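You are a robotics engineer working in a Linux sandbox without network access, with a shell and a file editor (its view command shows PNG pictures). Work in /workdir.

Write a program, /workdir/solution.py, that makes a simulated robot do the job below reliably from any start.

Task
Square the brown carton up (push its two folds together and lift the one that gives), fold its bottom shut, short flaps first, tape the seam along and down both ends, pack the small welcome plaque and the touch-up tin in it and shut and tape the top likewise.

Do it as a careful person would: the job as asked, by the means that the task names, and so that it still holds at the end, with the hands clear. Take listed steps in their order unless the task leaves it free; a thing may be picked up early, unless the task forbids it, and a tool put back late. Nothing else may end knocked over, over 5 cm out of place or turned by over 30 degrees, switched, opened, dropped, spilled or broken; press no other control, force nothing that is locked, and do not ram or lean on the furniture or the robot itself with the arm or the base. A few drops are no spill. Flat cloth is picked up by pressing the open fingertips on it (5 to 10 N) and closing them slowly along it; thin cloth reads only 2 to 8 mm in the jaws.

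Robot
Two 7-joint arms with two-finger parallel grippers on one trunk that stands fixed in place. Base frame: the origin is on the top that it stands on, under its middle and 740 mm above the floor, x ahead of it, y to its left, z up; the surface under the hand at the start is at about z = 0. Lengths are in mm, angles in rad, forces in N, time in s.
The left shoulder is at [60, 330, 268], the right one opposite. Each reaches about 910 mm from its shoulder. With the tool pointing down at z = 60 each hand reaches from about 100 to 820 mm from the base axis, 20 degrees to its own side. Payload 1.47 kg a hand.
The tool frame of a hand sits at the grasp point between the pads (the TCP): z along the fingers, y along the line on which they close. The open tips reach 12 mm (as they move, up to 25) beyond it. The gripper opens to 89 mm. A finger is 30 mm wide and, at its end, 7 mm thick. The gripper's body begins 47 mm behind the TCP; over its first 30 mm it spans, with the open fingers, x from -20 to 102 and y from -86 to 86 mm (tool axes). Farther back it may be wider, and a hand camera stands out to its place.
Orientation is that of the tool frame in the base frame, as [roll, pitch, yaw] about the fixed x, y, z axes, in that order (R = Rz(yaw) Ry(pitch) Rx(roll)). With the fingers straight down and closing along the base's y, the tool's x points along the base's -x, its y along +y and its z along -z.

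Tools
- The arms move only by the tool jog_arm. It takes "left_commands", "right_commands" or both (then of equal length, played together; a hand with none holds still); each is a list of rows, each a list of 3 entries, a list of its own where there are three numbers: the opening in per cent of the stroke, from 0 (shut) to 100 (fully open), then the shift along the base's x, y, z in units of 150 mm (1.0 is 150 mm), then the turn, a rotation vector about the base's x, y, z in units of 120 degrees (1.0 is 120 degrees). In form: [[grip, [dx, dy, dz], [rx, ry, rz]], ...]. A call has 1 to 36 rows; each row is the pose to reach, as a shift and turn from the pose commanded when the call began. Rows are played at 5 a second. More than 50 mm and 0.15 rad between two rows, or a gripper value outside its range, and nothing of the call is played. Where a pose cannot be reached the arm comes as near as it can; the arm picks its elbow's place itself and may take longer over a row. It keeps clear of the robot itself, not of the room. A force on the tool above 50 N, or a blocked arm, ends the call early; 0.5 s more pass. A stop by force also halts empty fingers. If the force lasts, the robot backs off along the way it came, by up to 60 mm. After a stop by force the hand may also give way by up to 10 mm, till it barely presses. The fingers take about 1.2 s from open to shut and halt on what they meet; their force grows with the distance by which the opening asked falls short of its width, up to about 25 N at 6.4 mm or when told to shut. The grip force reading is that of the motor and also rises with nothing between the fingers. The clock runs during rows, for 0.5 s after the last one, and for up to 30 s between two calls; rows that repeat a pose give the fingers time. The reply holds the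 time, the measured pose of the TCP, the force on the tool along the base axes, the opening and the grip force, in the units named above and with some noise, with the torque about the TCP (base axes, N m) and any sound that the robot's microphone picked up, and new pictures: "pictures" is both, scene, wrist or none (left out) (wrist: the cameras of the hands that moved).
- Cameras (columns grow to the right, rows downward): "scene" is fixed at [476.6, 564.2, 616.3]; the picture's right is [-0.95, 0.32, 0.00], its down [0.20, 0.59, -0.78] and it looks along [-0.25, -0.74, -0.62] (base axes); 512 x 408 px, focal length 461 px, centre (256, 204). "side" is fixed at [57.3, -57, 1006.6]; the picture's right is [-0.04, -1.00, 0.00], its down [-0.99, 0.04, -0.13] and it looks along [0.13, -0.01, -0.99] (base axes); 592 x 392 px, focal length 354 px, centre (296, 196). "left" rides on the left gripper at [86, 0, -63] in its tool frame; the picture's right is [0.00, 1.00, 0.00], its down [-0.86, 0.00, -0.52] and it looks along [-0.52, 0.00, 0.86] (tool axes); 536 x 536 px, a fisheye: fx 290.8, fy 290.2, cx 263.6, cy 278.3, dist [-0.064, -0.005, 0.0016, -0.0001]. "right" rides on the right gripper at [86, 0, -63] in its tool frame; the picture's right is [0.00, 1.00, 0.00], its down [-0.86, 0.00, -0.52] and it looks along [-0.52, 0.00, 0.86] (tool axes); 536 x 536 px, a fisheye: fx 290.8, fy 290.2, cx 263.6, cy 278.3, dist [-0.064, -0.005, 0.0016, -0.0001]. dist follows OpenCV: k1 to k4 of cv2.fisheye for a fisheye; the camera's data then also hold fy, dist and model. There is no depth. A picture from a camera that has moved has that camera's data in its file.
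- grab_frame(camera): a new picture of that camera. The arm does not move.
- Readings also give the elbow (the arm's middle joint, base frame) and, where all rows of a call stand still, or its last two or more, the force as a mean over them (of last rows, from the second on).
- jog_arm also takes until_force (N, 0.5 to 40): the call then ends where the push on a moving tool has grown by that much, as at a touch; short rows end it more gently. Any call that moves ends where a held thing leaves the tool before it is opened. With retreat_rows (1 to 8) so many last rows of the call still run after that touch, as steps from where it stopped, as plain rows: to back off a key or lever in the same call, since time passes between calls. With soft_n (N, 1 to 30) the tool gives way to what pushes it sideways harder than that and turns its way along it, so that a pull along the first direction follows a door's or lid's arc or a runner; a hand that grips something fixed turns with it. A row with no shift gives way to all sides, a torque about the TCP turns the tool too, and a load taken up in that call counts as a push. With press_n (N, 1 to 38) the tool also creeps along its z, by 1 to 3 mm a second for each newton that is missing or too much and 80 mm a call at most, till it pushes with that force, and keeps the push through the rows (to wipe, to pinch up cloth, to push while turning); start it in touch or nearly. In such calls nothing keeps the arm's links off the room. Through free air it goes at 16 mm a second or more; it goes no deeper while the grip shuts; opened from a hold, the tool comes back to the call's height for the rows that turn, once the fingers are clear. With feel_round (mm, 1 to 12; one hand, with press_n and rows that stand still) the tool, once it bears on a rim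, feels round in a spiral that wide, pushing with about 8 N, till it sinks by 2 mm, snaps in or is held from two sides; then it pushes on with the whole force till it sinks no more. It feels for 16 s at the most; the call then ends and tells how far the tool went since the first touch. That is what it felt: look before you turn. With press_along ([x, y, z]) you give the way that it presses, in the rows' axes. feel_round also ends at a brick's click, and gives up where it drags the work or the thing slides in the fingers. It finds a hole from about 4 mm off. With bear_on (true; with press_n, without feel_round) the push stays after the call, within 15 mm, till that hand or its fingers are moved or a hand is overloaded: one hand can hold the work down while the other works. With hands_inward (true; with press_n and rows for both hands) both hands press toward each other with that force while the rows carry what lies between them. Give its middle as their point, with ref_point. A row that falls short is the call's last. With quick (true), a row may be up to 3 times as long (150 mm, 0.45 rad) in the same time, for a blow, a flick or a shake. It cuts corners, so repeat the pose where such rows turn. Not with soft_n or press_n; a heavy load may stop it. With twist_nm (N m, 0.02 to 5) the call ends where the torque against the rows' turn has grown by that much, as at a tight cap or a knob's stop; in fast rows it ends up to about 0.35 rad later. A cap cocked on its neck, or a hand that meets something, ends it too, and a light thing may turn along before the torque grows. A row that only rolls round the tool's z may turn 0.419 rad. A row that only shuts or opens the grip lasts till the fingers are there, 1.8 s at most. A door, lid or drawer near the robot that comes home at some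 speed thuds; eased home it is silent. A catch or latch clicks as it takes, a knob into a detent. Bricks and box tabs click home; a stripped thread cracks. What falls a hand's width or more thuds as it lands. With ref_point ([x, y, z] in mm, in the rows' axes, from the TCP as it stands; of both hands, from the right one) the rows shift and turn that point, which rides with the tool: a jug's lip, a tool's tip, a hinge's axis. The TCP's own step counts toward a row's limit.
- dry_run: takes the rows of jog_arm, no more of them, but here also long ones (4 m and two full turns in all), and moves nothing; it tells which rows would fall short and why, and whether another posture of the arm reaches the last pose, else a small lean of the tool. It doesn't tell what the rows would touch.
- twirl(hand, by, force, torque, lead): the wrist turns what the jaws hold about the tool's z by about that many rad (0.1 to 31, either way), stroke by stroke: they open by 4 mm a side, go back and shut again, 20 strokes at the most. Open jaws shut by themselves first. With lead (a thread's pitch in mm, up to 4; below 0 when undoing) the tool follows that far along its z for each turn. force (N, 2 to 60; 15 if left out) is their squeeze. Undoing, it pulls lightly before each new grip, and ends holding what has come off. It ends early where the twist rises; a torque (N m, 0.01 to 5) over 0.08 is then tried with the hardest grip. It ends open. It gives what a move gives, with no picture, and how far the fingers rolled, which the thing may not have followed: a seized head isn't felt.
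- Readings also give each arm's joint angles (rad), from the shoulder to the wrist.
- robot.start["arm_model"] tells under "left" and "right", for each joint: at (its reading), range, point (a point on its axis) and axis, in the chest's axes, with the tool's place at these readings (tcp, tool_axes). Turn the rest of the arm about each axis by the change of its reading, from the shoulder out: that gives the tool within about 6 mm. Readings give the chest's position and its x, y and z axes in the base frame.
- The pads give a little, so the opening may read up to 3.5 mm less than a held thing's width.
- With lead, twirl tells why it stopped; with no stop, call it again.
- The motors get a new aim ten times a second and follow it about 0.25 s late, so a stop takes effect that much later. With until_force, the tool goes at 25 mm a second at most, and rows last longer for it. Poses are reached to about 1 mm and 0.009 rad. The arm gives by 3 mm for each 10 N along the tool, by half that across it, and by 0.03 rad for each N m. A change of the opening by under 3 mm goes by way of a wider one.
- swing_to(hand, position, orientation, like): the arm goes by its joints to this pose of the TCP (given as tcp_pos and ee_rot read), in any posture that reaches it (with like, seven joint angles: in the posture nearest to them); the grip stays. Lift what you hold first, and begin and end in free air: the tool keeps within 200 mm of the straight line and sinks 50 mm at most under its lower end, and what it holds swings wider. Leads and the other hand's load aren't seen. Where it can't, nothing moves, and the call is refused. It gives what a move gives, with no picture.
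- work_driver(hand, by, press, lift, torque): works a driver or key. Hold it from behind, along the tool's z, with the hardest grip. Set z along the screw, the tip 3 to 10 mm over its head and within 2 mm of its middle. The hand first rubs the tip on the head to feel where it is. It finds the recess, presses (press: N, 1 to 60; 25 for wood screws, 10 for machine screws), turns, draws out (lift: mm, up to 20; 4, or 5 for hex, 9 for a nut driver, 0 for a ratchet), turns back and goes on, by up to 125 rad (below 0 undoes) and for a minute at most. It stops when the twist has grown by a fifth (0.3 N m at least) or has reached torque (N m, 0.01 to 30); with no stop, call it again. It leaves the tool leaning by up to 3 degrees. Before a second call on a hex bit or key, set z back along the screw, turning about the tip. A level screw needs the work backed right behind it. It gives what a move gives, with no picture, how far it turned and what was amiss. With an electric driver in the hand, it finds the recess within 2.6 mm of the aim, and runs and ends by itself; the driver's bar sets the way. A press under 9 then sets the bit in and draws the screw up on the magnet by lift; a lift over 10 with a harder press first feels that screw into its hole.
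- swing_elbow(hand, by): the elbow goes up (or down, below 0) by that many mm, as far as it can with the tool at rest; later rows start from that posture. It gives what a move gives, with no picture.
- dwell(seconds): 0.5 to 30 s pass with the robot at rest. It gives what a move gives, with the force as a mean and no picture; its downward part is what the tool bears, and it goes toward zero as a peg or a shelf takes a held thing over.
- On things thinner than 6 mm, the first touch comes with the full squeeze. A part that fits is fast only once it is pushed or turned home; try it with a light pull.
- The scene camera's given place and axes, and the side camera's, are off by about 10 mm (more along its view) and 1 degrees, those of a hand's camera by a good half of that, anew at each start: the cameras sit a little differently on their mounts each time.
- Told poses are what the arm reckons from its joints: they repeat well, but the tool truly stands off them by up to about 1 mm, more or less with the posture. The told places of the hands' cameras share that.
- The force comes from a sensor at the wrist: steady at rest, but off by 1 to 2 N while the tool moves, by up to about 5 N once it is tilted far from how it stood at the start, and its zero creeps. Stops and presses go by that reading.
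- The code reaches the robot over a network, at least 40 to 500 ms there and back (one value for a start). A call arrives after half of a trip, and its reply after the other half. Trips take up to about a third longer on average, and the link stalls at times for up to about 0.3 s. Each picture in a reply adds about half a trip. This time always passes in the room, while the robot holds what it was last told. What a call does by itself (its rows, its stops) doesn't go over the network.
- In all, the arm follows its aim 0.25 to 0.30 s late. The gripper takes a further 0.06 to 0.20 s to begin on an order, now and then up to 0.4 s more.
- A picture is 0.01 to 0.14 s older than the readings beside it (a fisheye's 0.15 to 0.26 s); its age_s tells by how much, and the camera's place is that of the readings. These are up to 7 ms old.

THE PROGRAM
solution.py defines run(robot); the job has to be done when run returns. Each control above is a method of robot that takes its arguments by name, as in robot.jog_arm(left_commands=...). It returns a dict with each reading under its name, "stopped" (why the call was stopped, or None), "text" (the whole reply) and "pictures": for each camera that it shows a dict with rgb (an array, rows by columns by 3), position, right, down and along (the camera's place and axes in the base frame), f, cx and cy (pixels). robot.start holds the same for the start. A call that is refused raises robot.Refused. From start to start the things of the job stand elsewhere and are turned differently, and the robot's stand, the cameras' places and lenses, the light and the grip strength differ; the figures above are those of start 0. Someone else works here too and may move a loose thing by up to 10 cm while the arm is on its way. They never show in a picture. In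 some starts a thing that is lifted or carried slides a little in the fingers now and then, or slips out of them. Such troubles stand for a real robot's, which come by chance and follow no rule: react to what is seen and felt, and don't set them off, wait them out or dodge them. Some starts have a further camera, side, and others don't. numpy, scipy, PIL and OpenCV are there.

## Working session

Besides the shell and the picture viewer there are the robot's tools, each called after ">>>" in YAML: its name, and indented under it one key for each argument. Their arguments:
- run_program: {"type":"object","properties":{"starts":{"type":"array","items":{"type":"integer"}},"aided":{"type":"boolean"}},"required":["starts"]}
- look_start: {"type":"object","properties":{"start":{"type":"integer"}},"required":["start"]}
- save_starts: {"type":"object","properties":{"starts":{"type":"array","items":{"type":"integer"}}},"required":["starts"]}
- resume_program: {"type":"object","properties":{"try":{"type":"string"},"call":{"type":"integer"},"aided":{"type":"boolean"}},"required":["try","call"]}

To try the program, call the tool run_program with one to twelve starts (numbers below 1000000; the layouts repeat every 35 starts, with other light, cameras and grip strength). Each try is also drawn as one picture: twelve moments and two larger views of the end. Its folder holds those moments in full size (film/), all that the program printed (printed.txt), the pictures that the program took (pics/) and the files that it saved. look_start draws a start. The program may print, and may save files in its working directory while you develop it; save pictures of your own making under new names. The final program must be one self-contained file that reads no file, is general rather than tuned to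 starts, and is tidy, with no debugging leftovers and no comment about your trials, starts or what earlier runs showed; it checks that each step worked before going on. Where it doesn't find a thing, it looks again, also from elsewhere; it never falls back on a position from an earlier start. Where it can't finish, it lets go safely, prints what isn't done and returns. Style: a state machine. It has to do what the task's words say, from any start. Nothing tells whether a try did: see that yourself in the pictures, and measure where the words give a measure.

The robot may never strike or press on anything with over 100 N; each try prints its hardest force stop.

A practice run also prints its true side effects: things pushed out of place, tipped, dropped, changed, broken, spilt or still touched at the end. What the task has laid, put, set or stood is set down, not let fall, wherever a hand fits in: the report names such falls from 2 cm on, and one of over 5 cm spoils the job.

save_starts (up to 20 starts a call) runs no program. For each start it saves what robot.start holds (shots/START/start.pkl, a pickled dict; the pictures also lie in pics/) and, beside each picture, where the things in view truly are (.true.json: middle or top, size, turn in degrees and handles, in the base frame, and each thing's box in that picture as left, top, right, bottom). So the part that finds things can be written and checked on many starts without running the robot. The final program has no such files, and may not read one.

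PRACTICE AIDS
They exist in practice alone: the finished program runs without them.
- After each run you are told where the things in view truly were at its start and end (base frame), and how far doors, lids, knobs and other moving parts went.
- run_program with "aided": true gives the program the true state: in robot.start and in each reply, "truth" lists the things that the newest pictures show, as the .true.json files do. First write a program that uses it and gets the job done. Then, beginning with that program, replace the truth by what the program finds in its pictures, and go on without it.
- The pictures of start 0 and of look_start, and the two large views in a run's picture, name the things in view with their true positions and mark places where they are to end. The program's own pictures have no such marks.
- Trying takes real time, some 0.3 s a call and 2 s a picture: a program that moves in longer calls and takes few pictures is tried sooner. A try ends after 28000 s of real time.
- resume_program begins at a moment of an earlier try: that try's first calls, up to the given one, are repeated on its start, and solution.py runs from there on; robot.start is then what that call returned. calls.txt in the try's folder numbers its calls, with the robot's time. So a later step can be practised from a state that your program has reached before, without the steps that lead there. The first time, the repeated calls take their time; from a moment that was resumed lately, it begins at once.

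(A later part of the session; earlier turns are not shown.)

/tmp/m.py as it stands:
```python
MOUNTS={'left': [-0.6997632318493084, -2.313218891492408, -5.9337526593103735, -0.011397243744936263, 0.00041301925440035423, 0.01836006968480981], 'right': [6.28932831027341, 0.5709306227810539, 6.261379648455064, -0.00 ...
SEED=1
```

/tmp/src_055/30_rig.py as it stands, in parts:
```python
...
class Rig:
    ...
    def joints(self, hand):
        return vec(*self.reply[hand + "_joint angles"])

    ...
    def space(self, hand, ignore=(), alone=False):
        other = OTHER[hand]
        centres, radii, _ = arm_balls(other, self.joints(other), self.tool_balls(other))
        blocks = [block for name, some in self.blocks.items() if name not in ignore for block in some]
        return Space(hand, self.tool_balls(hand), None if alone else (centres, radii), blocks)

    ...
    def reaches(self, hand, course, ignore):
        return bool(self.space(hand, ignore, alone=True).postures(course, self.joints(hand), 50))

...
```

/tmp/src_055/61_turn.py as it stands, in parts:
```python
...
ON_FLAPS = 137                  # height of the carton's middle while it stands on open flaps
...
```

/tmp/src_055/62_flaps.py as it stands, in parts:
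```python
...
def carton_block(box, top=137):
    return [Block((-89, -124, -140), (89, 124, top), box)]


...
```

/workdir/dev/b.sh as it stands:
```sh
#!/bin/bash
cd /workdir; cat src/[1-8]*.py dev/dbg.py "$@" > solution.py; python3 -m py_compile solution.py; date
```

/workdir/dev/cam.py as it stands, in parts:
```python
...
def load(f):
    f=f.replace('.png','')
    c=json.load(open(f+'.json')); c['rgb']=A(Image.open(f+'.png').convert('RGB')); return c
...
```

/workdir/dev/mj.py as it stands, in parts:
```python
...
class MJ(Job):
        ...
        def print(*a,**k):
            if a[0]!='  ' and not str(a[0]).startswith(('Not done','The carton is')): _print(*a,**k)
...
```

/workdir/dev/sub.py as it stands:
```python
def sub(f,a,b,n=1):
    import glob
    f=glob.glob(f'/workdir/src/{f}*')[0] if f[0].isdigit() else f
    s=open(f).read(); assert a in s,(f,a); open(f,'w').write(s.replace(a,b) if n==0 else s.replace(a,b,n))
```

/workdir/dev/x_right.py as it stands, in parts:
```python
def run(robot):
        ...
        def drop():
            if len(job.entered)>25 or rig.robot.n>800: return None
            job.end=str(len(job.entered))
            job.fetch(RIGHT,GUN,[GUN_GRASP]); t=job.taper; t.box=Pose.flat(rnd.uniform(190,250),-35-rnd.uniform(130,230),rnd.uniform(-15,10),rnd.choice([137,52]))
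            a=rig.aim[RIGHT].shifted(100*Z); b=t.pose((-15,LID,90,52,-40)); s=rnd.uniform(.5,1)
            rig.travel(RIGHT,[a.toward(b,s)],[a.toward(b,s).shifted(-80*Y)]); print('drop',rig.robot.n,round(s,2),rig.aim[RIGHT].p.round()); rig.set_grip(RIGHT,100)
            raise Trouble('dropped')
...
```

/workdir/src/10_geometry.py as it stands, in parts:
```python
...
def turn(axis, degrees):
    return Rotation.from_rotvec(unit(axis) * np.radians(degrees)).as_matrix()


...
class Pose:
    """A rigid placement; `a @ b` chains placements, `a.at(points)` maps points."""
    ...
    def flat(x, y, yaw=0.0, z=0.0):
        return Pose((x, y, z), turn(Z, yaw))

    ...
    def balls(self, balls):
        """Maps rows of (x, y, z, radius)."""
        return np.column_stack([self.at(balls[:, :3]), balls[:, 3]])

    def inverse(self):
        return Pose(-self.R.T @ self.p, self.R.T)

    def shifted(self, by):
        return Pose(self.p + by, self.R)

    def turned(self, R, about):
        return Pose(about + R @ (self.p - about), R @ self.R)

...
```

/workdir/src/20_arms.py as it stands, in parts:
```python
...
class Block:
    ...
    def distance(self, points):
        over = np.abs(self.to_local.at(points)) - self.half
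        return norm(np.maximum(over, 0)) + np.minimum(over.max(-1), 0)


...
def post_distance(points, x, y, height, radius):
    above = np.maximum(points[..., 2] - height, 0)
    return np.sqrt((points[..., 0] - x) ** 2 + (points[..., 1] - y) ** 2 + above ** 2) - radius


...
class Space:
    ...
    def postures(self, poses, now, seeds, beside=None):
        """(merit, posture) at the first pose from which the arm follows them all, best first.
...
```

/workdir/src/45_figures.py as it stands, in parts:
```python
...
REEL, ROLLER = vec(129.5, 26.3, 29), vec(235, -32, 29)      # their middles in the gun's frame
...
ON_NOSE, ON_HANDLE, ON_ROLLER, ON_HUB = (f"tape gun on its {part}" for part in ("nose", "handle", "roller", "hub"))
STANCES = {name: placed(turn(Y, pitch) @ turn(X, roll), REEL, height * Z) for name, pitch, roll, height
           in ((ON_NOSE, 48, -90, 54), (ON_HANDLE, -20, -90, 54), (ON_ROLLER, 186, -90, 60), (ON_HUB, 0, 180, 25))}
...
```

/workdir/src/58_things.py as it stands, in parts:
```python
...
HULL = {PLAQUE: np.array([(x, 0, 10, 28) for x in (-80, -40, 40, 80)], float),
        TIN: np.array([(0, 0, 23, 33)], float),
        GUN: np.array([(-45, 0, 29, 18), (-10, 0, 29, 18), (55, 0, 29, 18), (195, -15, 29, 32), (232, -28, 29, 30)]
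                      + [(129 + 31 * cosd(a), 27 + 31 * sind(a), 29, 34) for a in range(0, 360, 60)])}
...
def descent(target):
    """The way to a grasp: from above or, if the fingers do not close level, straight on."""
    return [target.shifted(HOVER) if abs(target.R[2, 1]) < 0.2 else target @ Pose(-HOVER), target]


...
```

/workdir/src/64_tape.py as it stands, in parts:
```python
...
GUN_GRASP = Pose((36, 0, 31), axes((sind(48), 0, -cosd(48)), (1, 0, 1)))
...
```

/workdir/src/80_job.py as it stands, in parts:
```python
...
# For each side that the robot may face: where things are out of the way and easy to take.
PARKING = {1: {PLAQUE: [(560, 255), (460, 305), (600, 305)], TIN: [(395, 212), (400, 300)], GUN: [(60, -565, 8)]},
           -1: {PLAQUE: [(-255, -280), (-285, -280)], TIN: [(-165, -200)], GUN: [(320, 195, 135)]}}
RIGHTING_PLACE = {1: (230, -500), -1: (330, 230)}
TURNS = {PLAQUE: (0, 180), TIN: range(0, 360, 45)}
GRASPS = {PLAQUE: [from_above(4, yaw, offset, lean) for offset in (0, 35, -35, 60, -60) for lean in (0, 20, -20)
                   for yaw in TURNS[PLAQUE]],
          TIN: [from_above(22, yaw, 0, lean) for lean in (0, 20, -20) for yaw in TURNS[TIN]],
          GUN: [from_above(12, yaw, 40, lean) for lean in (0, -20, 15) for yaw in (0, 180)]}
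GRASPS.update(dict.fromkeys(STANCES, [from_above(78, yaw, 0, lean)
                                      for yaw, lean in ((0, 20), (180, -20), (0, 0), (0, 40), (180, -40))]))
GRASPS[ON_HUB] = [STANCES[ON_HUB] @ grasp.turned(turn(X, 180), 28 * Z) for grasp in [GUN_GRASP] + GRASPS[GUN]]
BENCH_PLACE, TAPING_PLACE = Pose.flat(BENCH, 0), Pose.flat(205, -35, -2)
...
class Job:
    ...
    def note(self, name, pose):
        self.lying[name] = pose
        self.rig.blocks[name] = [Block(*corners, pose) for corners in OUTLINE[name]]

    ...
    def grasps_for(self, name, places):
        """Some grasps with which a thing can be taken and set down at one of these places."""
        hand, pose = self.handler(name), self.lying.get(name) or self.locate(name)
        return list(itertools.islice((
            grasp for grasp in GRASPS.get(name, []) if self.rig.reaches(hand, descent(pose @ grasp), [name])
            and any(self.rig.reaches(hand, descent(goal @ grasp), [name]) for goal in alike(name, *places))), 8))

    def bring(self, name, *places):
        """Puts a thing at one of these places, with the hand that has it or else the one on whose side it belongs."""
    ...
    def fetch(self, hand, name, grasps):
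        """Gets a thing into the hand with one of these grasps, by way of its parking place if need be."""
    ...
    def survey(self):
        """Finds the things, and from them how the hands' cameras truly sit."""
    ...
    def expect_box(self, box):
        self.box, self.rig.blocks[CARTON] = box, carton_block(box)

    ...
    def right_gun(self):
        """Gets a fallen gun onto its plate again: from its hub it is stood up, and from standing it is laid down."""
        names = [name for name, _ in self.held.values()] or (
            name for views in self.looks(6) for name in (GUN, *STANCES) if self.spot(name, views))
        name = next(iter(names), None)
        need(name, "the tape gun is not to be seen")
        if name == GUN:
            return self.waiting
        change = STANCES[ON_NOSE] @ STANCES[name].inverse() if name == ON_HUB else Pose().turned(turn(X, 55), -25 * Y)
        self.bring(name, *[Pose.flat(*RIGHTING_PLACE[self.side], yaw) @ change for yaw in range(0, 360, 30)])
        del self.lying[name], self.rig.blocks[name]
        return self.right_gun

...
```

>>> resume_program:
  try: "055_start1076"
  call: 232
  aided: true

```text
start 1076: the program ran to its end; ended at 583 s after 33 calls; force stops 0; side effects: none; picture: runs/061_start1076/film.png
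truly, at the start (base frame, mm): brown carton middle [162.0, -36.0, 2.0], turned -107.0 degrees; small welcome plaque middle [323.0, 339.0, 10.0], turned 109.0 degrees; brown carton inside top [119.0, -23.0, 89.0], turned -107.0 degrees; touch-up tin middle [169.0, 210.0, 23.0], turned 101.0 degrees; carton leaflet middle [552.0, -96.0, 133.0], turned -73.0 degrees; brown carton left top flap middle [258.0, -29.0, 9.0], turned to 0.0 degrees (shut 90.0, open 0.0); brown carton front top flap middle [251.0, -63.0, 2.0], turned to 0.0 degrees (shut 90.0, open 0.0); brown carton left wall middle [172.0, -2.0, 9.0], turned to 2.0 degrees (shut 90.0, open 0.0); brown carton back top flap middle [201.0, -226.0, 12.0], turned to 0.0 degrees (shut 90.0, open 0.0); brown carton left bottom flap middle [86.0, 24.0, 9.0], turned to 0.0 degrees (shut 90.0, open 0.0); brown carton back wall middle [112.0, -198.0, 12.0], turned to 178.0 degrees (shut 90.0, open 0.0)
truly, at the end (base frame, mm): brown carton middle [120.0, -35.0, 137.0], turned -92.0 degrees; small welcome plaque middle [458.0, 305.0, 10.0], turned 180.0 degrees; brown carton inside top [206.0, -37.0, 181.0], turned -92.0 degrees; touch-up tin middle [401.0, 212.0, 23.0], turned 147.0 degrees; red tape gun middle [191.0, -331.0, 87.0], turned -84.0 degrees; brown carton right wall middle [203.0, -159.0, 137.0], turned to 90.1 degrees (shut 90.0, open 0.0); brown carton left bottom flap middle [209.0, 42.0, 183.0], turned to 89.9 degrees (shut 90.0, open 0.0); brown carton right bottom flap middle [204.0, -116.0, 183.0], turned to 89.9 degrees (shut 90.0, open 0.0); brown carton left wall middle [210.0, 85.0, 137.0], turned to 90.1 degrees (shut 90.0, open 0.0); brown carton right top flap middle [203.0, -159.0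, 47.0], turned to 0.0 degrees (shut 90.0, open 0.0); brown carton back bottom flap middle [250.0, -38.0, 187.0], turned to 89.9 degrees (shut 90.0, open 0.0); brown carton back wall middle [293.0, -40.0, 137.0], turned to 89.9 degrees (shut 90.0, open 0.0); brown carton front bottom flap middle [163.0, -36.0, 187.0], turned to 90.2 degrees (shut 90.0, open 0.0); brown carton left top flap middle [210.0, 85.0, 47.0], turned to -0.0 degrees (shut 90.0, open 0.0); brown carton back top flap middle [293.0, -40.0, 43.0], turned to 0.8 degrees (shut 90.0, open 0.0); brown carton front top flap middle [120.0, -35.0, 43.0], turned to 0.5 degrees (shut 90.0, open 0.0)
truly, parts that move: brown carton left top flap turns from 90 (shut) to 0 (open) degrees: 0 at the start, 0 to 0 on the way, -0 at the end; brown carton front top flap turns from 90 (shut) to 0 (open) degrees: 0 at the start, 0 to 0.5 on the way, 0.5 at the end; brown carton left wall turns from 90 (shut) to 0 (open) degrees: 2 at the start, 2 to 90.1 on the way, 90.1 at the end; brown carton back top flap turns from 90 (shut) to 0 (open) degrees: 0 at the start, 0 to 0.8 on the way, 0.8 at the end; brown carton left bottom flap turns from 90 (shut) to 0 (open) degrees: 0 at the start, 0 to 89.9 on the way, 89.9 at the end; brown carton back wall turns from 90 (shut) to 0 (open) degrees: 178 at the start, 89.9 to 178 on the way, 89.9 at the end; brown carton right bottom flap turns from 90 (shut) to 0 (open) degrees: 89.9 at the start, 89.9 to 89.9 on the way, 89.9 at the end; brown carton right wall turns from 90 (shut) to 0 (open) degrees: 90.1 at the start, 90.1 to 90.1 on the way, 90.1 at the end
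first (bottom): lost
right_gun (bottom): the right arm finds no way to [ 308. -659.  124.]
right_gun (bottom): the right arm finds no way to [ 308. -659.  124.]
right_gun (bottom): the right arm finds no way to [ 308. -659.  124.]
right_gun (bottom): the right arm finds no way to [ 308. -659.  124.]
right_gun (bottom): the right arm finds no way to [ 308. -659.  124.]
right_gun (bottom): the right arm finds no way to [ 308. -659.  124.]
Not done: square the carton up, fold the bottom shut, tape the bottom, pack the plaque, pack the tin, fold the top shut, tape the top
```

```bash
cd /workdir && sed 's/W=90.*y-2//' runs/061_start1076/log.txt | grep -v grab_frame | cut -c1-220 | sed -n 14,40p; cat dev/mj.py
```

```text
SEE tape gun NONE 6 true [ 181. -279.    0.]
SEE tape gun on its nose [ 189. -345.  -84.] match 0.69/256 6 err [  8.1 -66.2] -0.1
18 jog_a 541.9 R[330,-200,330] F[-0.5,-0.4,-1.1] w76   ## [0.768, -0.635, -0.227, 2.293, -0.134, 1.47, -2.539] [0.01, -0.09, -0.02]
19 swing 544.3 R[190,-359,205] F[-0.8,-0.4,-1.3] w76   ## [0.368, -1.628, -1.058, 2.784, -0.387, 1.773, -1.459] [0.16, -0.08, -0.09]
20 dwell 545.8 L[330,200,330] F[-0.2,-0.5,-0.5] w0 R[190,-360,205] F[-0.7,-0.5,-1.1] w76   ## [0.771, -0.634, -0.23, 2.293, -0.134, 1.47, -2.543] [0.37, -1.627, -1.056, 2.784, -0.387, 1.773, -1.461] [0.1, -0.02, 0.01] [0
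SEE tape gun on its nose [ 191. -349.  -84.] match 0.82/184 1 err [ 10.2 -70.4] -0.2
22 jog_a 547.8 R[193,-363,169] F[-1.0,-0.4,-0.5] w76   ## [0.325, -1.618, -1.187, 2.829, -0.506, 1.738, -1.518] [0.09, -0.1, -0.11]
23 jog_a 551.3 R[192,-363,105] F[-0.8,-0.2,-0.8] w76   ## [0.25, -1.58, -1.438, 2.901, -0.745, 1.658, -1.613] [0.1, -0.09, -0.08]
24 jog_a 553.8 R[192,-363,105] F[-0.4,-0.7,-0.3] w54   ## [0.257, -1.59, -1.438, 2.899, -0.75, 1.663, -1.604] [0.05, -0.02, -0.03]
25 jog_a 556.1 R[192,-363,205] F[-0.9,-0.5,-5.1] w54   ## [0.375, -1.609, -1.061, 2.772, -0.391, 1.768, -1.473] [0.05, -0.11, -0.11]
TROUBLE the right arm finds no way to [ 308. -659.  124.]
26 jog_a 559.5 R[194,-379,239] F[-0.7,-0.2,-5.1] w54   ## [0.443, -1.58, -0.983, 2.663, -0.321, 1.817, -1.447] [0.01, -0.07, -0.08]
27 jog_a 562.4 R[194,-379,290] F[-0.5,-0.1,-5.4] w54   ## [0.504, -1.518, -0.859, 2.55, -0.194, 1.855, -1.4] [0.03, -0.05, -0.06]
STATE right_gun
TROUBLE the right arm finds no way to [ 308. -659.  124.]
STATE right_gun
TROUBLE the right arm finds no way to [ 308. -659.  124.]
STATE right_gun
TROUBLE the right arm finds no way to [ 308. -659.  124.]
STATE right_gun
TROUBLE the right arm finds no way to [ 308. -659.  124.]
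STATE right_gun
TROUBLE the right arm finds no way to [ 308. -659.  124.]
28 swing 572.1 R[243,-355,224] F[-0.7,-0.3,-5.3] w54   ## [0.583, -1.478, -1.044, 2.691, -0.36, 1.611, -1.403] [0.04, -0.08, -0.08]
29 swing 573.5 R[192,-363,204] F[-0.8,-0.5,-5.1] w54   ## [0.407, -1.658, -1.077, 2.766, -0.414, 1.791, -1.426] [0.05, -0.08, -0.09]
30 jog_a 574.8 R[193,-364,174] F[-0.7,-0.5,-4.8] w54   ## [0.358, -1.662, -1.176, 2.813, -0.51, 1.768, -1.471] [0.02, -0.08, -0.09]
31 jog_a 579.4 R[193,-363,111] F[-0.6,0.0,-4.0] w54   !! stopped in row 18 (right hand): touch ## [0.276, -1.637, -1.428, 2.887, -0.745, 1.7, -1.566] [0.04, -0.05, -0.05]
exec(open('/workdir/dev/mock.py').read())
import pickle
def seen(*a): pass
def need(c,m): pass
def holds(*a): return True
def tape_share(*a): return 1
def log(*a):
    global STATE
    if a[0]=='STATE': STATE=a[1]
    if a[0] in('ROWS','DEVIATES') and '-r' in sys.argv: print(STATE,*a,tool_pose(a[1],a[3]).p.round())
Taper.settle=lambda s:setattr(s,'felt',np.zeros(3))
Taper.sighted_grasp=lambda s:GUN_GRASP
Rig.bear=lambda *a,**k:True
Rig.picture=lambda s,c:None
TR=pickle.load(open('/workdir/dev/truth.pkl','rb'))
def layout(s):
    T=TR[s]; o={}
    c=T.get('brown carton'); i=T.get('brown carton inside')
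    o[CARTON]=Pose.flat(*c['centre'][:2],c['yaw']+90) if c else Pose.flat(*i['top'][:2],i['yaw']+90)@Pose((45,0,0))
    turned=cosd(o[CARTON].yaw)<0
    for n,k,d in ((PLAQUE,'small welcome plaque',(280,180,60)),(TIN,'touch-up tin',(110,170,0)),(GUN,'red tape gun',(265,470,190) if turned else (60,-570,0))):
        t=T.get(k); o[n]=Pose.flat(*(t['handles'][0] if 'handles' in t else t['centre'])[:2],t['yaw']) if t else Pose.flat(*d)
    for (n,k),v in pickle.load(open('/workdir/dev/seen.pkl','rb')).items():
        if n==s: o[k]=Pose.flat(*v)
    if s==16: o[GUN]=Pose.flat(234,544,186)
    if s==27: o[GUN]=Pose.flat(215,535,200)
    return o
class MJ(Job):
    def __init__(s,n,noise=0):
        st=pickle.load(open(f'/workdir/shots/{n%35}/start.pkl','rb')); s.rng=np.random.default_rng(n); s.noise=noise
        m=Mock(st['left_joint angles'],st['right_joint angles']); Job.__init__(s,m); m.rig=s.rig; s.true=layout(n%35); s.ATTEMPTS=1; s.rig.random=s.rng
    def jit(s): return Pose.flat(*s.rng.uniform(-1,1,3)*(1,1,.3)*s.noise)
    def spot(s,name,views):
        P=(s.lying.get(name) or s.true[name])@(s.jit() if name==CARTON else Pose()); s.note(name,P); return Figure(BROWN,flat_parts,P)
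    def still_there(s,*a): return True
    def locate_carton(s,figure_at,shapes):
        for views in s.looks(): break
        f=figure_at(s.box@s.jit(),shapes[0])
        if len(f.values)==4: f.values[1]-=25*s.side; f.values[3]=90-18*s.side
        s.box=f.pose.shifted(s.box.p[2]*Z); s.rig.blocks[CARTON]=[Block(*bounds(f.build(*f.values[3:])),f.pose)]; return f.values[3:],views
def search(*a): return []
def fit(*a,**k): pass
if os.path.exists('/workdir/dev/mj2.py') if (os:=__import__('os')) else 0: exec(open('/workdir/dev/mj2.py').read())
if __name__=='__main__':
    LOUD='-v' in sys.argv
    if '-w' not in sys.argv:
        _print=print
        def print(*a,**k):
            if a[0]!='  ' and not str(a[0]).startswith(('Not done','The carton is')): _print(*a,**k)
    for n in [int(a) for a in sys.argv[2:] if a[0]!='-']:
        t=time.time(); j=MJ(n,float(sys.argv[1])); j.run(); print('start',n,'ended in',STATE,j.end,'calls',j.rig.robot.n,'swings',j.rig.robot.sw,'carried',j.rig.robot.hi if '-r' in sys.argv else max(j.rig.robot.hi+[0]),'cpu %.0f'%(time.time()-t),flush=True)
```

```bash
cd /workdir && export OMP_NUM_THREADS=1 && cat > /tmp/t2.py <<'E'
import sys; sys.argv=['x']
__name__='x'
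exec(open('/workdir/dev/mj.py').read())
LOUD=False
for lay,hand,places in ((0,RIGHT,[(230,-500),(260,-420),(300,-450),(300,-550),(150,-560),(300,-350)]),(16,LEFT,[(330,230),(330,330),(300,420),(400,300)])):
  j=MJ(lay); j.survey(); j.expect_box(TAPING_PLACE.shifted(ON_FLAPS*Z)); j.rig.blocks[CARTON]=carton_block(j.box,55)
  for n in (GUN,PLAQUE,TIN): del j.lying[n],j.rig.blocks[n]
  rig=j.rig
  for name in (ON_NOSE,):
   for gi in (0,1,2):
    g=GRASPS[name][gi]; rig.load[hand]=g.inverse().balls(HULL[name]); rig.grip[hand]=60
    for pl in places:
      for a in (45,):
        ch=Pose().turned(turn(X,a),-25*Y)
        print(lay,gi,pl,a,''.join('#' if rig.reaches(hand,descent(Pose.flat(*pl,yaw)@ch@g),[]) else '.' for yaw in range(0,360,30)),flush=True)
E
python3 /tmp/t2.py
```

```text
0 0 (230, -500) 45 ....#.......
0 0 (260, -420) 45 ............
0 0 (300, -450) 45 ......#....#
0 0 (300, -550) 45 .........#..
0 0 (150, -560) 45 ...##....#..
0 0 (300, -350) 45 ............
0 1 (230, -500) 45 ....#.......
0 1 (260, -420) 45 ............
0 1 (300, -450) 45 ......#....#
0 1 (300, -550) 45 .........#..
0 1 (150, -560) 45 ...##....#..
0 1 (300, -350) 45 ............
0 2 (230, -500) 45 .....#....#.
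0 2 (260, -420) 45 ............
0 2 (300, -450) 45 ......#...#.
0 2 (300, -550) 45 ......#..#..
0 2 (150, -560) 45 ....##...#..
0 2 (300, -350) 45 ............
16 0 (330, 230) 45 .######.....
16 0 (330, 330) 45 #####.#.....
16 0 (300, 420) 45 ####...#....
16 0 (400, 300) 45 ##.####....#
16 1 (330, 230) 45 .######.....
16 1 (330, 330) 45 #####.#.....
16 1 (300, 420) 45 ####...#....
16 1 (400, 300) 45 ##.####....#
16 2 (330, 230) 45 .######.....
16 2 (330, 330) 45 .#####.#...#
16 2 (300, 420) 45 #####...#...
16 2 (400, 300) 45 ###.####..#.
```

```bash
cd /workdir && export OMP_NUM_THREADS=1 && sed -i 's/descent(Pose.flat(\*pl,yaw)@ch@g)/descent(Pose.flat(*pl,yaw)@g)+descent(Pose.flat(*pl,yaw)@ch@g)[::-1]/; s/for a in (45,)/for a in (40,)/; s/for gi in (0,1,2)/for gi in (0,2)/' /tmp/t2.py && python3 /tmp/t2.py
```

```text
0 0 (230, -500) 40 ............
0 0 (260, -420) 40 ............
0 0 (300, -450) 40 ............
0 0 (300, -550) 40 .........#..
0 0 (150, -560) 40 .........#..
0 0 (300, -350) 40 ............
0 2 (230, -500) 40 .....#....#.
0 2 (260, -420) 40 .....#......
0 2 (300, -450) 40 ......#...#.
0 2 (300, -550) 40 ......#..#..
0 2 (150, -560) 40 ..#.##...#..
0 2 (300, -350) 40 ............
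16 0 (330, 230) 40 ..###.......
16 0 (330, 330) 40 #####......#
16 0 (300, 420) 40 ####........
16 0 (400, 300) 40 #######...##
16 2 (330, 230) 40 ..#####.....
16 2 (330, 330) 40 #######....#
16 2 (300, 420) 40 #####.......
16 2 (400, 300) 40 #######...##
```

```bash
cd /workdir && export OMP_NUM_THREADS=1 && python3 - <<'E'
exec(open('dev/sub.py').read())
sub('80','RIGHTING_PLACE = {1: (230, -500), -1: (330, 230)}','RIGHTING = {1: [(300, -550), (300, -450), (230, -500), (150, -560)], -1: [(330, 230), (400, 300)]}')
sub('80','''        self.bring(name, *[Pose.flat(*RIGHTING_PLACE[self.side], yaw) @ change for yaw in range(0, 360, 30)])''',
'''        self.bring(name, *[Pose.flat(x, y, yaw) @ change for x, y in RIGHTING[self.side] for yaw in range(0, 360, 30)])''')
sub('80','turn(X, 55), -25','turn(X, 45), -25')
sub('80','((0, 20), (180, -20), (0, 0), (0, 40), (180, -40))','((0, 0), (0, 20), (180, -20), (0, 40), (180, -40))')
E
cat > dev/t_right.py <<'E'
import sys; which=int(sys.argv[1]); sys.argv=['x']
__name__='x'
exec(open('/workdir/dev/mj.py').read())
LOUD=False
rng=np.random.default_rng(3)
for name in ((ON_NOSE,ON_HANDLE),(ON_HUB,))[which]:
  for k in range(6):
    j=MJ(0); j.survey(); j.note(PLAQUE,Pose.flat(560,255)); j.note(TIN,Pose.flat(395,212)); j.expect_box(TAPING_PLACE.shifted(ON_FLAPS*Z)); j.rig.blocks[CARTON]=carton_block(j.box,55)
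    del j.lying[GUN],j.rig.blocks[GUN]
    while 1:
        P=Pose.flat(rng.uniform(130,280),rng.uniform(-520,-250),(-80+180*(name==ON_ROLLER))+rng.uniform(-45,60))
        b=P.balls(HULL[name])
        if distance(name,P,j.rig.blocks[CARTON])>5 and (post_distance(b[:,:3],60,-330,200,50)-b[:,3]).min()>0: break
    j.spot=lambda n,v:(j.note(n,P) or True) if n==name else None
    t=time.time()
    try: j.right_gun(); r='ok'
    except Trouble as e: r=str(e)
    print(name[-6:],P.p[:2].round(),round(P.yaw),r,j.rig.aim[RIGHT].p.round(),round(time.time()-t),flush=True)
E
(timeout 550 python3 dev/t_right.py 0 > /tmp/o0 2>&1 & timeout 550 python3 dev/t_right.py 1 > /tmp/o1 2>&1; wait); cat /tmp/o0 /tmp/o1 | cut -c1-160
```

```text
   17 grip_thing:40/jog:71 right [ 219. -502.  169.] room 0.51 clear -5 arms 394 
   18 grip_thing:40/jog:71 right [ 219. -502.  104.] room 0.41 clear -46 arms 394 
   19 grip_thing:42/jog:71 right [ 219. -502.  104.] room 0.41 clear -46 arms 395 
s nose [ 217. -495.] -80 ok [ 153. -592.  154.] 3
   16 grip_thing:40/jog:71 right [ 207. -482.  169.] room 0.49 clear -5 arms 417 
   17 grip_thing:40/jog:71 right [ 207. -482.  104.] room 0.41 clear -46 arms 418 
   18 grip_thing:42/jog:71 right [ 207. -482.  104.] room 0.41 clear -46 arms 418 
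s nose [ 202. -477.] -48 ok [ 153. -592.  154.] 3
   16 grip_thing:40/jog:71 right [ 204. -372.  169.] room 0.49 clear -1 arms 430 
   17 grip_thing:40/jog:71 right [ 204. -372.  104.] room 0.40 clear -46 arms 431 
   18 grip_thing:42/jog:71 right [ 204. -372.  104.] room 0.40 clear -46 arms 434 
   19 lift_thing:53/jog:71 right [ 204. -372.  205.] room 0.42 clear -12 arms 429 
s nose [ 195. -362.] -48 ok [ 144. -550.  142.] 3
   17 grip_thing:40/jog:71 right [ 278. -450.  169.] room 0.56 clear -5 arms 417 
   18 grip_thing:40/jog:71 right [ 278. -450.  104.] room 0.46 clear -46 arms 417 
   19 grip_thing:42/jog:71 right [ 278. -450.  104.] room 0.46 clear -46 arms 418 
s nose [ 273. -443.] -57 ok [ 153. -592.  154.] 3
   18 grip_thing:40/jog:71 right [ 226. -453.  169.] room 0.36 clear -1 arms 415 
   19 grip_thing:40/jog:71 right [ 226. -453.  104.] room 0.30 clear -46 arms 414 
   20 grip_thing:42/jog:71 right [ 226. -453.  104.] room 0.30 clear -46 arms 414 
s nose [ 234. -441.] -125 ok [ 144. -550.  142.] 3
   17 grip_thing:40/jog:71 right [ 276. -447.  169.] room 0.49 clear -5 arms 430 
   18 grip_thing:40/jog:71 right [ 276. -447.  104.] room 0.40 clear -46 arms 430 
   19 grip_thing:42/jog:71 right [ 276. -447.  104.] room 0.40 clear -46 arms 431 
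s nose [ 276. -439.] -92 ok [ 153. -592.  154.] 3
   16 grip_thing:40/jog:71 right [ 267. -376.  169.] room 0.51 clear -2 arms 409 
   17 grip_thing:40/jog:71 right [ 267. -376.  104.] room 0.43 clear -44 arms 410 
   18 grip_thing:42/jog:71 right [ 267. -376.  104.] room 0.43 clear -44 arms 411 
handle [ 264. -362.] -76 ok [ 308. -364.  142.] 11
   17 grip_thing:40/jog:71 right [ 251. -518.  169.] room 0.64 clear 4 arms 387 
   18 grip_thing:40/jog:71 right [ 251. -518.  104.] room 0.55 clear -46 arms 387 
   19 grip_thing:42/jog:71 right [ 251. -518.  104.] room 0.55 clear -46 arms 388 
   20 lift_thing:53/jog:71 right [ 250. -517.  204.] room 0.57 clear -3 arms 387 
handle [ 246. -512.] -51 ok [ 153. -592.  154.] 3
   17 grip_thing:40/jog:71 right [ 274. -471.  169.] room 0.55 clear 4 arms 417 
   18 grip_thing:40/jog:71 right [ 274. -471.  104.] room 0.47 clear -46 arms 417 
   19 grip_thing:42/jog:71 right [ 274. -471.  104.] room 0.47 clear -46 arms 417 
handle [ 270. -464.] -59 ok [ 153. -592.  154.] 3
   16 grip_thing:40/jog:71 right [ 184. -330.  169.] room 0.41 clear -2 arms 439 
   17 grip_thing:40/jog:71 right [ 184. -330.  104.] room 0.34 clear -44 arms 450 
   18 grip_thing:42/jog:71 right [ 184. -330.  104.] room 0.34 clear -44 arms 450 
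   19 lift_thing:53/jog:71 right [ 184. -330.  205.] room 0.35 clear 1 arms 426 
   26 put_down:81/jog:71 right [ 164. -528.  142.] room 0.44 clear 6 arms 408 
handle [ 175. -320.] -49 ok [ 165. -528.  142.] 10
handle [ 163. -296.] -56 the right hand cannot move the tape gun on its handle [ 330. -200.  330.] 1
   16 grip_thing:40/jog:71 right [ 259. -421.  169.] room 0.49 clear 4 arms 443 
   17 grip_thing:40/jog:71 right [ 259. -421.  104.] room 0.40 clear -46 arms 441 
   18 grip_thing:42/jog:71 right [ 259. -421.  104.] room 0.40 clear -46 arms 441 
handle [ 257. -414.] -75 ok [ 153. -592.  154.] 3
   17 grip_thing:40/jog:71 right [ 228. -409.   36.] room 0.26 clear -30 arms 429 
   18 grip_thing:42/jog:71 right [ 228. -409.   36.] room 0.26 clear -30 arms 429 
ts hub [ 217. -495.] -80 the right arm finds no way to [ 288. -655.  107.] [ 228. -409.  136.] 6
ts hub [ 147. -414.] -71 the right hand cannot move the tape gun on its hub [ 330. -200.  330.] 1
ts hub [ 195. -362.] -48 the right hand cannot move the tape gun on its hub [ 330. -200.  330.] 1
   17 grip_thing:40/jog:71 right [ 251. -360.   36.] room 0.30 clear -30 arms 454 
   18 grip_thing:42/jog:71 right [ 251. -360.   36.] room 0.30 clear -30 arms 454 
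   19 lift_thing:53/jog:71 right [ 251. -360.  136.] room 0.30 clear -11 arms 441 
ts hub [ 273. -443.] -57 the right arm finds no way to [ 288. -655.  107.] [ 251. -360.  136.] 6
   17 grip_thing:40/jog:71 right [ 307. -383.   32.] room 0.27 clear -30 arms 457 
   18 grip_thing:42/jog:71 right [ 307. -383.   32.] room 0.27 clear -30 arms 463 
   19 lift_thing:53/jog:71 right [ 307. -383.  132.] room 0.27 clear -5 arms 437 
   23 lower:60/jog:71 right [ 340. -543.  208.] room 0.40 clear 9 arms 292 
   25 let_go:70/jog:71 right [ 340. -543.  134.] room 0.48 clear 10 arms 361 
   26 put_down:81/jog:71 right [ 340. -443.  134.] room 0.49 clear 10 arms 280 
ts hub [ 234. -441.] -125 ok [ 340. -443.  134.] 4
ts hub [ 276. -439.] -92 the right hand cannot move the tape gun on its hub [ 330. -200.  330.] 1
```

```bash
cd /workdir && export OMP_NUM_THREADS=1 && python3 - <<'E'
exec(open('dev/sub.py').read())
sub('80','''TIN: [(395, 212), (400, 300)], GUN: [(60, -565, 8)]},
           -1: {PLAQUE: [(-255, -280), (-285, -280)], TIN: [(-165, -200)], GUN: [(320, 195, 135)]}}''','''TIN: [(395, 212), (400, 300)],
               GUN: [(60, -565, 8)], ON_HUB: [(192, -573, 8)]},
           -1: {PLAQUE: [(-255, -280), (-285, -280)], TIN: [(-165, -200)],
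                GUN: [(320, 195, 135)], ON_HUB: [(247, 305, 135)]}}''')
sub('80','''GRASPS[ON_HUB] = [STANCES[ON_HUB] @ grasp.turned(turn(X, 180), 28 * Z) for grasp in [GUN_GRASP] + GRASPS[GUN]]''',
'''UPSIDE_DOWN_GRASP, *GRASPS[ON_HUB] = (Pose(REEL * (-1, 1, 0) - 3 * Z) @ grasp for grasp in [GUN_GRASP] + GRASPS[GUN])''')
sub('80','''        change = STANCES[ON_NOSE] @ STANCES[name].inverse() if name == ON_HUB else Pose().turned(turn(X, 45), -25 * Y)
''','''        change = Pose().turned(turn(X, 45), -25 * Y)
        if name == ON_HUB:
            self.fetch(RIGHT, name, [UPSIDE_DOWN_GRASP])
            change = STANCES[ON_NOSE] @ STANCES[ON_HUB].inverse()
''')
E
timeout 550 python3 dev/t_right.py 1 2>&1 | grep -v '^  ' | cut -c1-160;  dev/b.sh dev/full.py dev/x_right.py /tmp/m.py
```

```text
ts hub [ 217. -495.] -80 the right arm finds no way to [ 226. -398.  128.] [  96. -560.  128.] 2
ts hub [ 147. -414.] -71 the right hand cannot move the tape gun on its hub [ 330. -200.  330.] 1
ts hub [ 195. -362.] -48 the right hand cannot move the tape gun on its hub [ 330. -200.  330.] 1
ts hub [ 273. -443.] -57 the right arm finds no way to [ 244. -351.  128.] [  96. -560.  128.] 2
ts hub [ 234. -441.] -125 the right arm finds no way to [ 309. -379.  128.] [  96. -560.  128.] 2
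ts hub [ 276. -439.] -92 the right arm finds no way to [ 306. -347.  128.] [  96. -560.  128.] 2
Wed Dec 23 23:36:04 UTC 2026
```

>>> resume_program:
  try: "055_start1076"
  call: 232
  aided: true

```text
start 1076: the program ran to its end; ended at 656 s after 73 calls; force stops 0; side effects: none; picture: runs/062_start1076/film.png
truly, at the start (base frame, mm): brown carton middle [162.0, -36.0, 2.0], turned -107.0 degrees; small welcome plaque middle [323.0, 339.0, 10.0], turned 109.0 degrees; brown carton inside top [119.0, -23.0, 89.0], turned -107.0 degrees; touch-up tin middle [169.0, 210.0, 23.0], turned 101.0 degrees; carton leaflet middle [552.0, -96.0, 133.0], turned -73.0 degrees; brown carton left top flap middle [258.0, -29.0, 9.0], turned to 0.0 degrees (shut 90.0, open 0.0); brown carton front top flap middle [251.0, -63.0, 2.0], turned to 0.0 degrees (shut 90.0, open 0.0); brown carton left wall middle [172.0, -2.0, 9.0], turned to 2.0 degrees (shut 90.0, open 0.0); brown carton back top flap middle [201.0, -226.0, 12.0], turned to 0.0 degrees (shut 90.0, open 0.0); brown carton left bottom flap middle [86.0, 24.0, 9.0], turned to 0.0 degrees (shut 90.0, open 0.0); brown carton back wall middle [112.0, -198.0, 12.0], turned to 178.0 degrees (shut 90.0, open 0.0)
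truly, at the end (base frame, mm): brown carton middle [120.0, -35.0, 137.0], turned -92.0 degrees; small welcome plaque middle [458.0, 305.0, 10.0], turned 180.0 degrees; brown carton inside top [206.0, -37.0, 181.0], turned -92.0 degrees; touch-up tin middle [401.0, 212.0, 23.0], turned 147.0 degrees; brown carton right bottom flap middle [204.0, -116.0, 183.0], turned to 89.9 degrees (shut 90.0, open 0.0); brown carton back bottom flap middle [250.0, -38.0, 187.0], turned to 89.9 degrees (shut 90.0, open 0.0); brown carton right wall middle [203.0, -159.0, 137.0], turned to 90.1 degrees (shut 90.0, open 0.0); brown carton left bottom flap middle [209.0, 42.0, 183.0], turned to 89.9 degrees (shut 90.0, open 0.0); brown carton back wall middle [293.0, -40.0, 137.0], turned to 89.9 degrees (shut 90.0, open 0.0); brown carton left wall middle [210.0, 85.0, 137.0], turned to 90.1 degrees (shut 90.0, open 0.0); brown carton front bottom flap middle [163.0, -36.0, 187.0], turned to 90.2 degrees (shut 90.0, open 0.0); brown carton right top flap middle [203.0, -159.0, 47.0], turned to 0.0 degrees (shut 90.0, open 0.0); brown carton left top flap middle [210.0, 85.0, 47.0], turned to -0.0 degrees (shut 90.0, open 0.0); brown carton back top flap middle [293.0, -40.0, 43.0], turned to 0.8 degrees (shut 90.0, open 0.0); carton leaflet middle [552.0, -96.0, 133.0], turned -73.0 degrees; brown carton front top flap middle [120.0, -35.0, 43.0], turned to 0.5 degrees (shut 90.0, open 0.0)
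truly, parts that move: brown carton left top flap turns from 90 (shut) to 0 (open) degrees: 0 at the start, 0 to 0 on the way, -0 at the end; brown carton front top flap turns from 90 (shut) to 0 (open) degrees: 0 at the start, 0 to 0.5 on the way, 0.5 at the end; brown carton left wall turns from 90 (shut) to 0 (open) degrees: 2 at the start, 2 to 90.1 on the way, 90.1 at the end; brown carton back top flap turns from 90 (shut) to 0 (open) degrees: 0 at the start, 0 to 0.8 on the way, 0.8 at the end; brown carton left bottom flap turns from 90 (shut) to 0 (open) degrees: 0 at the start, 0 to 89.9 on the way, 89.9 at the end; brown carton back wall turns from 90 (shut) to 0 (open) degrees: 178 at the start, 89.9 to 178 on the way, 89.9 at the end; brown carton right bottom flap turns from 90 (shut) to 0 (open) degrees: 89.9 at the start, 89.9 to 89.9 on the way, 89.9 at the end; brown carton right wall turns from 90 (shut) to 0 (open) degrees: 90.1 at the start, 90.1 to 90.1 on the way, 90.1 at the end
first (bottom): lost
drop (4): the right hand cannot move the tape gun
drop (5): the right hand cannot move the tape gun
drop (6): the right hand cannot move the tape gun
drop (7): the right hand cannot move the tape gun
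drop (8): the right hand cannot move the tape gun
drop (9): the right hand cannot move the tape gun
drop (10): the right hand cannot move the tape gun
drop (11): the right hand cannot move the tape gun
drop (12): the right hand cannot move the tape gun
drop (13): the right hand cannot move the tape gun
drop (14): the right hand cannot move the tape gun
drop (15): the right hand cannot move the tape gun
drop (16): the right hand cannot move the tape gun
drop (17): the right hand cannot move the tape gun
drop (18): the right hand cannot move the tape gun
drop (19): the right hand cannot move the tape gun
drop (20): the right hand cannot move the tape gun
drop (21): the right hand cannot move the tape gun
drop (22): the right hand cannot move the tape gun
drop (23): the right hand cannot move the tape gun
drop (24): the right hand cannot move the tape gun
drop (25): the right hand cannot move the tape gun
The carton is packed and taped.
```

```bash
cd /workdir && sed 's/W=90.*y-2//; s/ ##.*//' runs/062_start1076/log.txt | grep -v grab_frame | cut -c1-180 | sed -n 22,75p | grep -v dwell
```

```text
24 jog_a 553.8 R[192,-363,105] F[-0.4,-0.5,-0.6] w54  
25 jog_a 556.1 R[192,-363,204] F[-0.6,-0.6,-5.3] w54  
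26 swing 570.5 R[208,-485,294] F[-0.8,-0.5,-5.2] w54  
27 swing 572.8 R[287,-462,387] F[-0.5,-0.5,-5.4] w54  
28 swing 574.8 R[226,-516,231] F[-0.9,0.1,-4.7] w54  
29 swing 576.6 R[299,-437,210] F[-1.0,-0.3,-5.3] w54  
30 swing 578.3 R[308,-364,146] F[-0.6,-0.1,-4.9] w54  
31 jog_a 580.3 R[293,-447,161] F[-0.5,-0.3,-5.1] w54  
32 jog_a 585.1 R[293,-448,93] F[-0.4,-0.4,-3.9] w54   !! stopped in row 19 (right hand): touch
33 jog_a 586.7 R[293,-447,93] F[-0.7,0.0,-2.5] w71  
34 jog_a 588.8 R[308,-364,146] F[-0.4,-0.2,-1.1] w71  
STATE right_gun
35 swing 595.0 L[260,150,400] F[-0.5,-0.4,-0.5] w0  
36 swing 597.0 R[279,-247,274] F[-1.2,-0.6,-0.7] w71  
37 swing 598.9 R[213,-175,402] F[-0.4,-0.7,-0.5] w71  
38 swing 600.2 R[261,-150,400] F[-0.5,-0.2,-0.9] w71  
42 swing 605.4 L[250,230,340] F[-0.1,-0.4,-0.1] w0  
43 swing 608.2 R[250,-230,340] F[-0.6,-0.1,-0.6] w71  
47 swing 615.3 L[330,200,330] F[-0.5,-0.3,-0.2] w0  
48 swing 620.2 R[330,-200,330] F[-0.3,-0.2,-0.7] w71  
SEE tape gun [ 412. -460.  173.] match 0.87/161 6 err [ 1.  -0.3] -0.3
STATE drop
52 jog_a 626.7 R[330,-200,330] F[-0.4,-0.2,-0.7] w48  
TROUBLE the right hand cannot move the tape gun
STATE drop
53 jog_a 628.1 R[330,-200,330] F[-0.3,-0.2,-0.7] w48  
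TROUBLE the right hand cannot move the tape gun
STATE drop
54 jog_a 629.5 R[330,-200,330] F[-0.3,-0.1,-0.7] w48  
TROUBLE the right hand cannot move the tape gun
STATE drop
55 jog_a 630.9 R[330,-200,330] F[-0.4,-0.2,-0.7] w48  
TROUBLE the right hand cannot move the tape gun
STATE drop
56 jog_a 632.2 R[330,-200,330] F[-0.4,-0.2,-0.7] w48  
TROUBLE the right hand cannot move the tape gun
STATE drop
57 jog_a 633.6 R[330,-200,330] F[-0.4,-0.3,-0.7] w48  
TROUBLE the right hand cannot move the tape gun
STATE drop
58 jog_a 635.1 R[330,-200,330] F[-0.4,-0.3,-0.8] w48  
TROUBLE the right hand cannot move the tape gun
STATE drop
59 jog_a 636.5 R[330,-200,330] F[-0.4,-0.4,-0.7] w48  
TROUBLE the right hand cannot move the tape gun
STATE drop
60 jog_a 638.0 R[330,-200,330] F[-0.5,-0.3,-0.7] w48  
TROUBLE the right hand cannot move the tape gun
STATE drop
61 jog_a 639.4 R[330,-200,330] F[-0.5,-0.4,-0.6] w48  
TROUBLE the right hand cannot move the tape gun
```

```bash
cd /workdir && export OMP_NUM_THREADS=1 && cat > /tmp/t2.py <<'E'
import sys; which=int(sys.argv[1]); sys.argv=['x']
__name__='x'
exec(open('/workdir/dev/mj.py').read())
LOUD=False
for lay,hand,places in ((0,RIGHT,[(x,y) for x in (150,200,250,300) for y in (-400,-450,-500,-550,-600)]),(16,LEFT,[(330,230),(330,330),(400,300),(400,200)])):
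  j=MJ(lay); j.survey(); j.expect_box(TAPING_PLACE.shifted(ON_FLAPS*Z)); j.rig.blocks[CARTON]=carton_block(j.box,55)
  for n in (GUN,PLAQUE,TIN): del j.lying[n],j.rig.blocks[n]
  rig=j.rig; out=[]
  def merit(hand,name,g,P,load=True):
    rig.load[hand]=g.inverse().balls(HULL[name]) if load else np.zeros((0,4)); rig.grip[hand]=60
    f=rig.space(hand,[],True).postures(descent(P@g),rig.joints(hand),40); rig.load[hand]=np.zeros((0,4)); return round(f[0][0],1) if f else -1
  for pl in places:
    for yaw in range(0,360,20):
      P=Pose.flat(*pl,yaw)
      if which==0:
        ms=[merit(hand,ON_NOSE,g,P@Pose().turned(turn(X,45),-25*Y)) for g in GRASPS[ON_NOSE][:3]]
        if sorted(ms)[1]>0:
            ms+=[merit(hand,ON_HANDLE,g,P@Pose().turned(turn(X,45),-25*Y)) for g in GRASPS[ON_NOSE][:3]]
            j.note(GUN,P@Pose.flat(-112,10,-7)); ms.append(len(j.grasps_for(GUN,[Pose.flat(*PARKING[j.side][GUN][0])]))); del j.lying[GUN],rig.blocks[GUN]
            if ms[-1]: out.append((sum(ms[:6]),pl,yaw,ms))
      else:
        m=merit(RIGHT,ON_HUB,UPSIDE_DOWN_GRASP,P@STANCES[ON_NOSE]@STANCES[ON_HUB].inverse())
        if m>0: out.append((m,pl,yaw,[merit(hand,ON_NOSE,g,P,False) for g in GRASPS[ON_NOSE][:3]]))
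  for o in sorted(out)[::-1][:9]: print(lay,round(o[0],1),o[1],o[2],[float(v) for v in o[3]],flush=True)
E
(timeout 560 python3 /tmp/t2.py 0 > /tmp/o0 2>&1 & timeout 560 python3 /tmp/t2.py 1 > /tmp/o1 2>&1; wait); cat /tmp/o0 /tmp/o1 | cut -c1-160
```

```text
0 12.2 (200, -600) 140 [2.2, 2.1, 1.7, 2.2, 2.2, 1.8, 6.0]
0 12.2 (150, -600) 120 [1.4, 2.5, 2.1, 1.4, 2.6, 2.2, 4.0]
0 10.4 (150, -550) 120 [1.5, 1.5, 1.1, 1.5, 2.6, 2.2, 6.0]
0 10.2 (200, -550) 140 [2.2, 1.1, 0.7, 2.2, 2.2, 1.8, 6.0]
0 9.6 (300, -500) 280 [0.9, 1.8, 1.9, 1.3, 1.8, 1.9, 6.0]
0 7.6 (200, -550) 120 [-1.0, 2.6, 2.2, -1.0, 2.6, 2.2, 6.0]
0 7.6 (200, -600) 120 [-1.0, 2.6, 2.2, -1.0, 2.6, 2.2, 6.0]
0 7.4 (200, -500) 120 [-1.0, 2.5, 2.2, -1.0, 2.5, 2.2, 6.0]
0 6.8 (300, -550) 260 [-1.0, 2.2, 2.3, -1.0, 2.1, 2.2, 6.0]
16 16.7 (330, 330) 40 [2.6, 2.6, 3.0, 2.7, 2.7, 3.1, 3.0]
16 16.5 (400, 300) 20 [2.6, 2.6, 2.9, 2.7, 2.7, 3.0, 5.0]
16 16.5 (330, 330) 80 [2.6, 2.6, 2.9, 2.7, 2.7, 3.0, 5.0]
16 16.5 (330, 330) 60 [2.6, 2.6, 2.9, 2.7, 2.7, 3.0, 5.0]
16 16.3 (330, 330) 100 [2.6, 2.5, 2.9, 2.7, 2.6, 3.0, 5.0]
16 16.1 (330, 230) 160 [2.5, 2.5, 2.9, 2.6, 2.6, 3.0, 5.0]
16 16.1 (330, 230) 140 [2.5, 2.5, 2.9, 2.6, 2.6, 3.0, 5.0]
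16 16.1 (330, 230) 120 [2.5, 2.5, 2.9, 2.6, 2.6, 3.0, 5.0]
16 16.1 (330, 230) 100 [2.5, 2.5, 2.9, 2.6, 2.6, 3.0, 4.0]
0 2.3 (250, -450) 200 [2.0, -1.0, 1.8]
0 2.3 (250, -500) 200 [2.4, 2.1, 2.6]
0 2.2 (250, -550) 200 [2.9, 2.7, 3.2]
0 2.2 (250, -600) 200 [3.1, 3.1, 3.5]
0 2.2 (200, -400) 80 [-1.0, 0.3, -1.0]
0 2.2 (200, -450) 80 [2.3, -1.0, -1.0]
0 2.2 (200, -500) 80 [2.8, 2.1, 1.7]
0 2.2 (150, -500) 80 [2.3, -1.0, -1.0]
0 2.1 (200, -400) 60 [-1.0, 1.2, 0.6]
16 2.1 (400, 300) 340 [3.5, 3.5, 3.5]
16 2.1 (400, 300) 320 [3.5, 3.5, 2.9]
16 2.1 (400, 200) 300 [3.5, 3.5, 2.9]
16 2.1 (330, 230) 320 [3.2, 3.5, 3.5]
16 2.0 (400, 200) 80 [3.2, 3.2, 3.6]
16 2.0 (400, 200) 60 [3.2, 3.3, 3.7]
16 2.0 (330, 330) 80 [2.8, 3.2, 3.5]
16 2.0 (330, 230) 100 [2.8, 2.3, 2.8]
16 2.0 (330, 230) 80 [2.9, 2.8, 3.2]
```

```bash
cd /workdir && export OMP_NUM_THREADS=1 && python3 - <<'E'
exec(open('dev/sub.py').read())
sub('80','RIGHTING = {1: [(300, -550), (300, -450), (230, -500), (150, -560)], -1: [(330, 230), (400, 300)]}',
'''STANDING_UP = {1: [(250, -550, 200), (200, -500, 80)], -1: [(400, 200, 70), (330, 230, 80)]}
LAYING_DOWN = {1: [(200, -550, 140), (200, -550, 120), (300, -500, 280)], -1: [(330, 330, 80), (330, 230, 140)]}''')
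s=open('src/80_job.py').read()
sub('80',s[s.index('        change = Pose().turned('):s.index('        del self.lying[name], self.rig.blocks[name]')],
'''        places, change = LAYING_DOWN, Pose().turned(turn(X, 45), -25 * Y)
        if name == ON_HUB:
            self.fetch(RIGHT, name, [UPSIDE_DOWN_GRASP])
            places, change = STANDING_UP, STANCES[ON_NOSE] @ STANCES[ON_HUB].inverse()
        self.bring(name, *[Pose.flat(*place) @ change for place in places[self.side]])
''')
E
(timeout 550 python3 dev/t_right.py 0 > /tmp/o0 2>&1 & timeout 550 python3 dev/t_right.py 1 > /tmp/o1 2>&1; wait); cat /tmp/o0 /tmp/o1 | grep -v '^  '| cut -c1-160; sed -i 's/len(job.entered)>25 or rig.robot.n>800/len(job.entered)>30 or rig.robot.n>700/' dev/x_right.py; dev/b.sh dev/full.py dev/x_right.py /tmp/m.py
```

```text
s nose [ 217. -495.] -80 ok [ 307. -440.  154.] 5
s nose [ 202. -477.] -48 ok [ 307. -440.  154.] 6
s nose [ 195. -362.] -48 ok [ 278. -414.  142.] 2
s nose [ 273. -443.] -57 ok [ 307. -440.  154.] 5
s nose [ 234. -441.] -125 ok [ 278. -414.  142.] 2
s nose [ 276. -439.] -92 ok [ 307. -440.  154.] 4
handle [ 264. -362.] -76 ok [ 278. -414.  142.] 3
handle [ 246. -512.] -51 ok [ 162. -567.  154.] 7
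handle [ 270. -464.] -59 ok [ 307. -440.  154.] 4
handle [ 175. -320.] -49 the right arm finds no way to [ 227. -396.  146.] [ 184. -330.  204.] 13
handle [ 163. -296.] -56 the right hand cannot move the tape gun on its handle [ 330. -200.  330.] 0
handle [ 257. -414.] -75 ok [ 307. -440.  154.] 4
ts hub [ 217. -495.] -80 the right arm finds no way to [ 226. -398.  128.] [  96. -560.  128.] 2
ts hub [ 147. -414.] -71 the right hand cannot move the tape gun on its hub [ 330. -200.  330.] 1
ts hub [ 195. -362.] -48 the right hand cannot move the tape gun on its hub [ 330. -200.  330.] 1
ts hub [ 273. -443.] -57 the right arm finds no way to [ 244. -351.  128.] [  96. -560.  128.] 2
ts hub [ 234. -441.] -125 the right arm finds no way to [ 309. -379.  128.] [  96. -560.  128.] 3
ts hub [ 276. -439.] -92 the right arm finds no way to [ 306. -347.  128.] [  96. -560.  128.] 2
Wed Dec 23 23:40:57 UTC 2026
```

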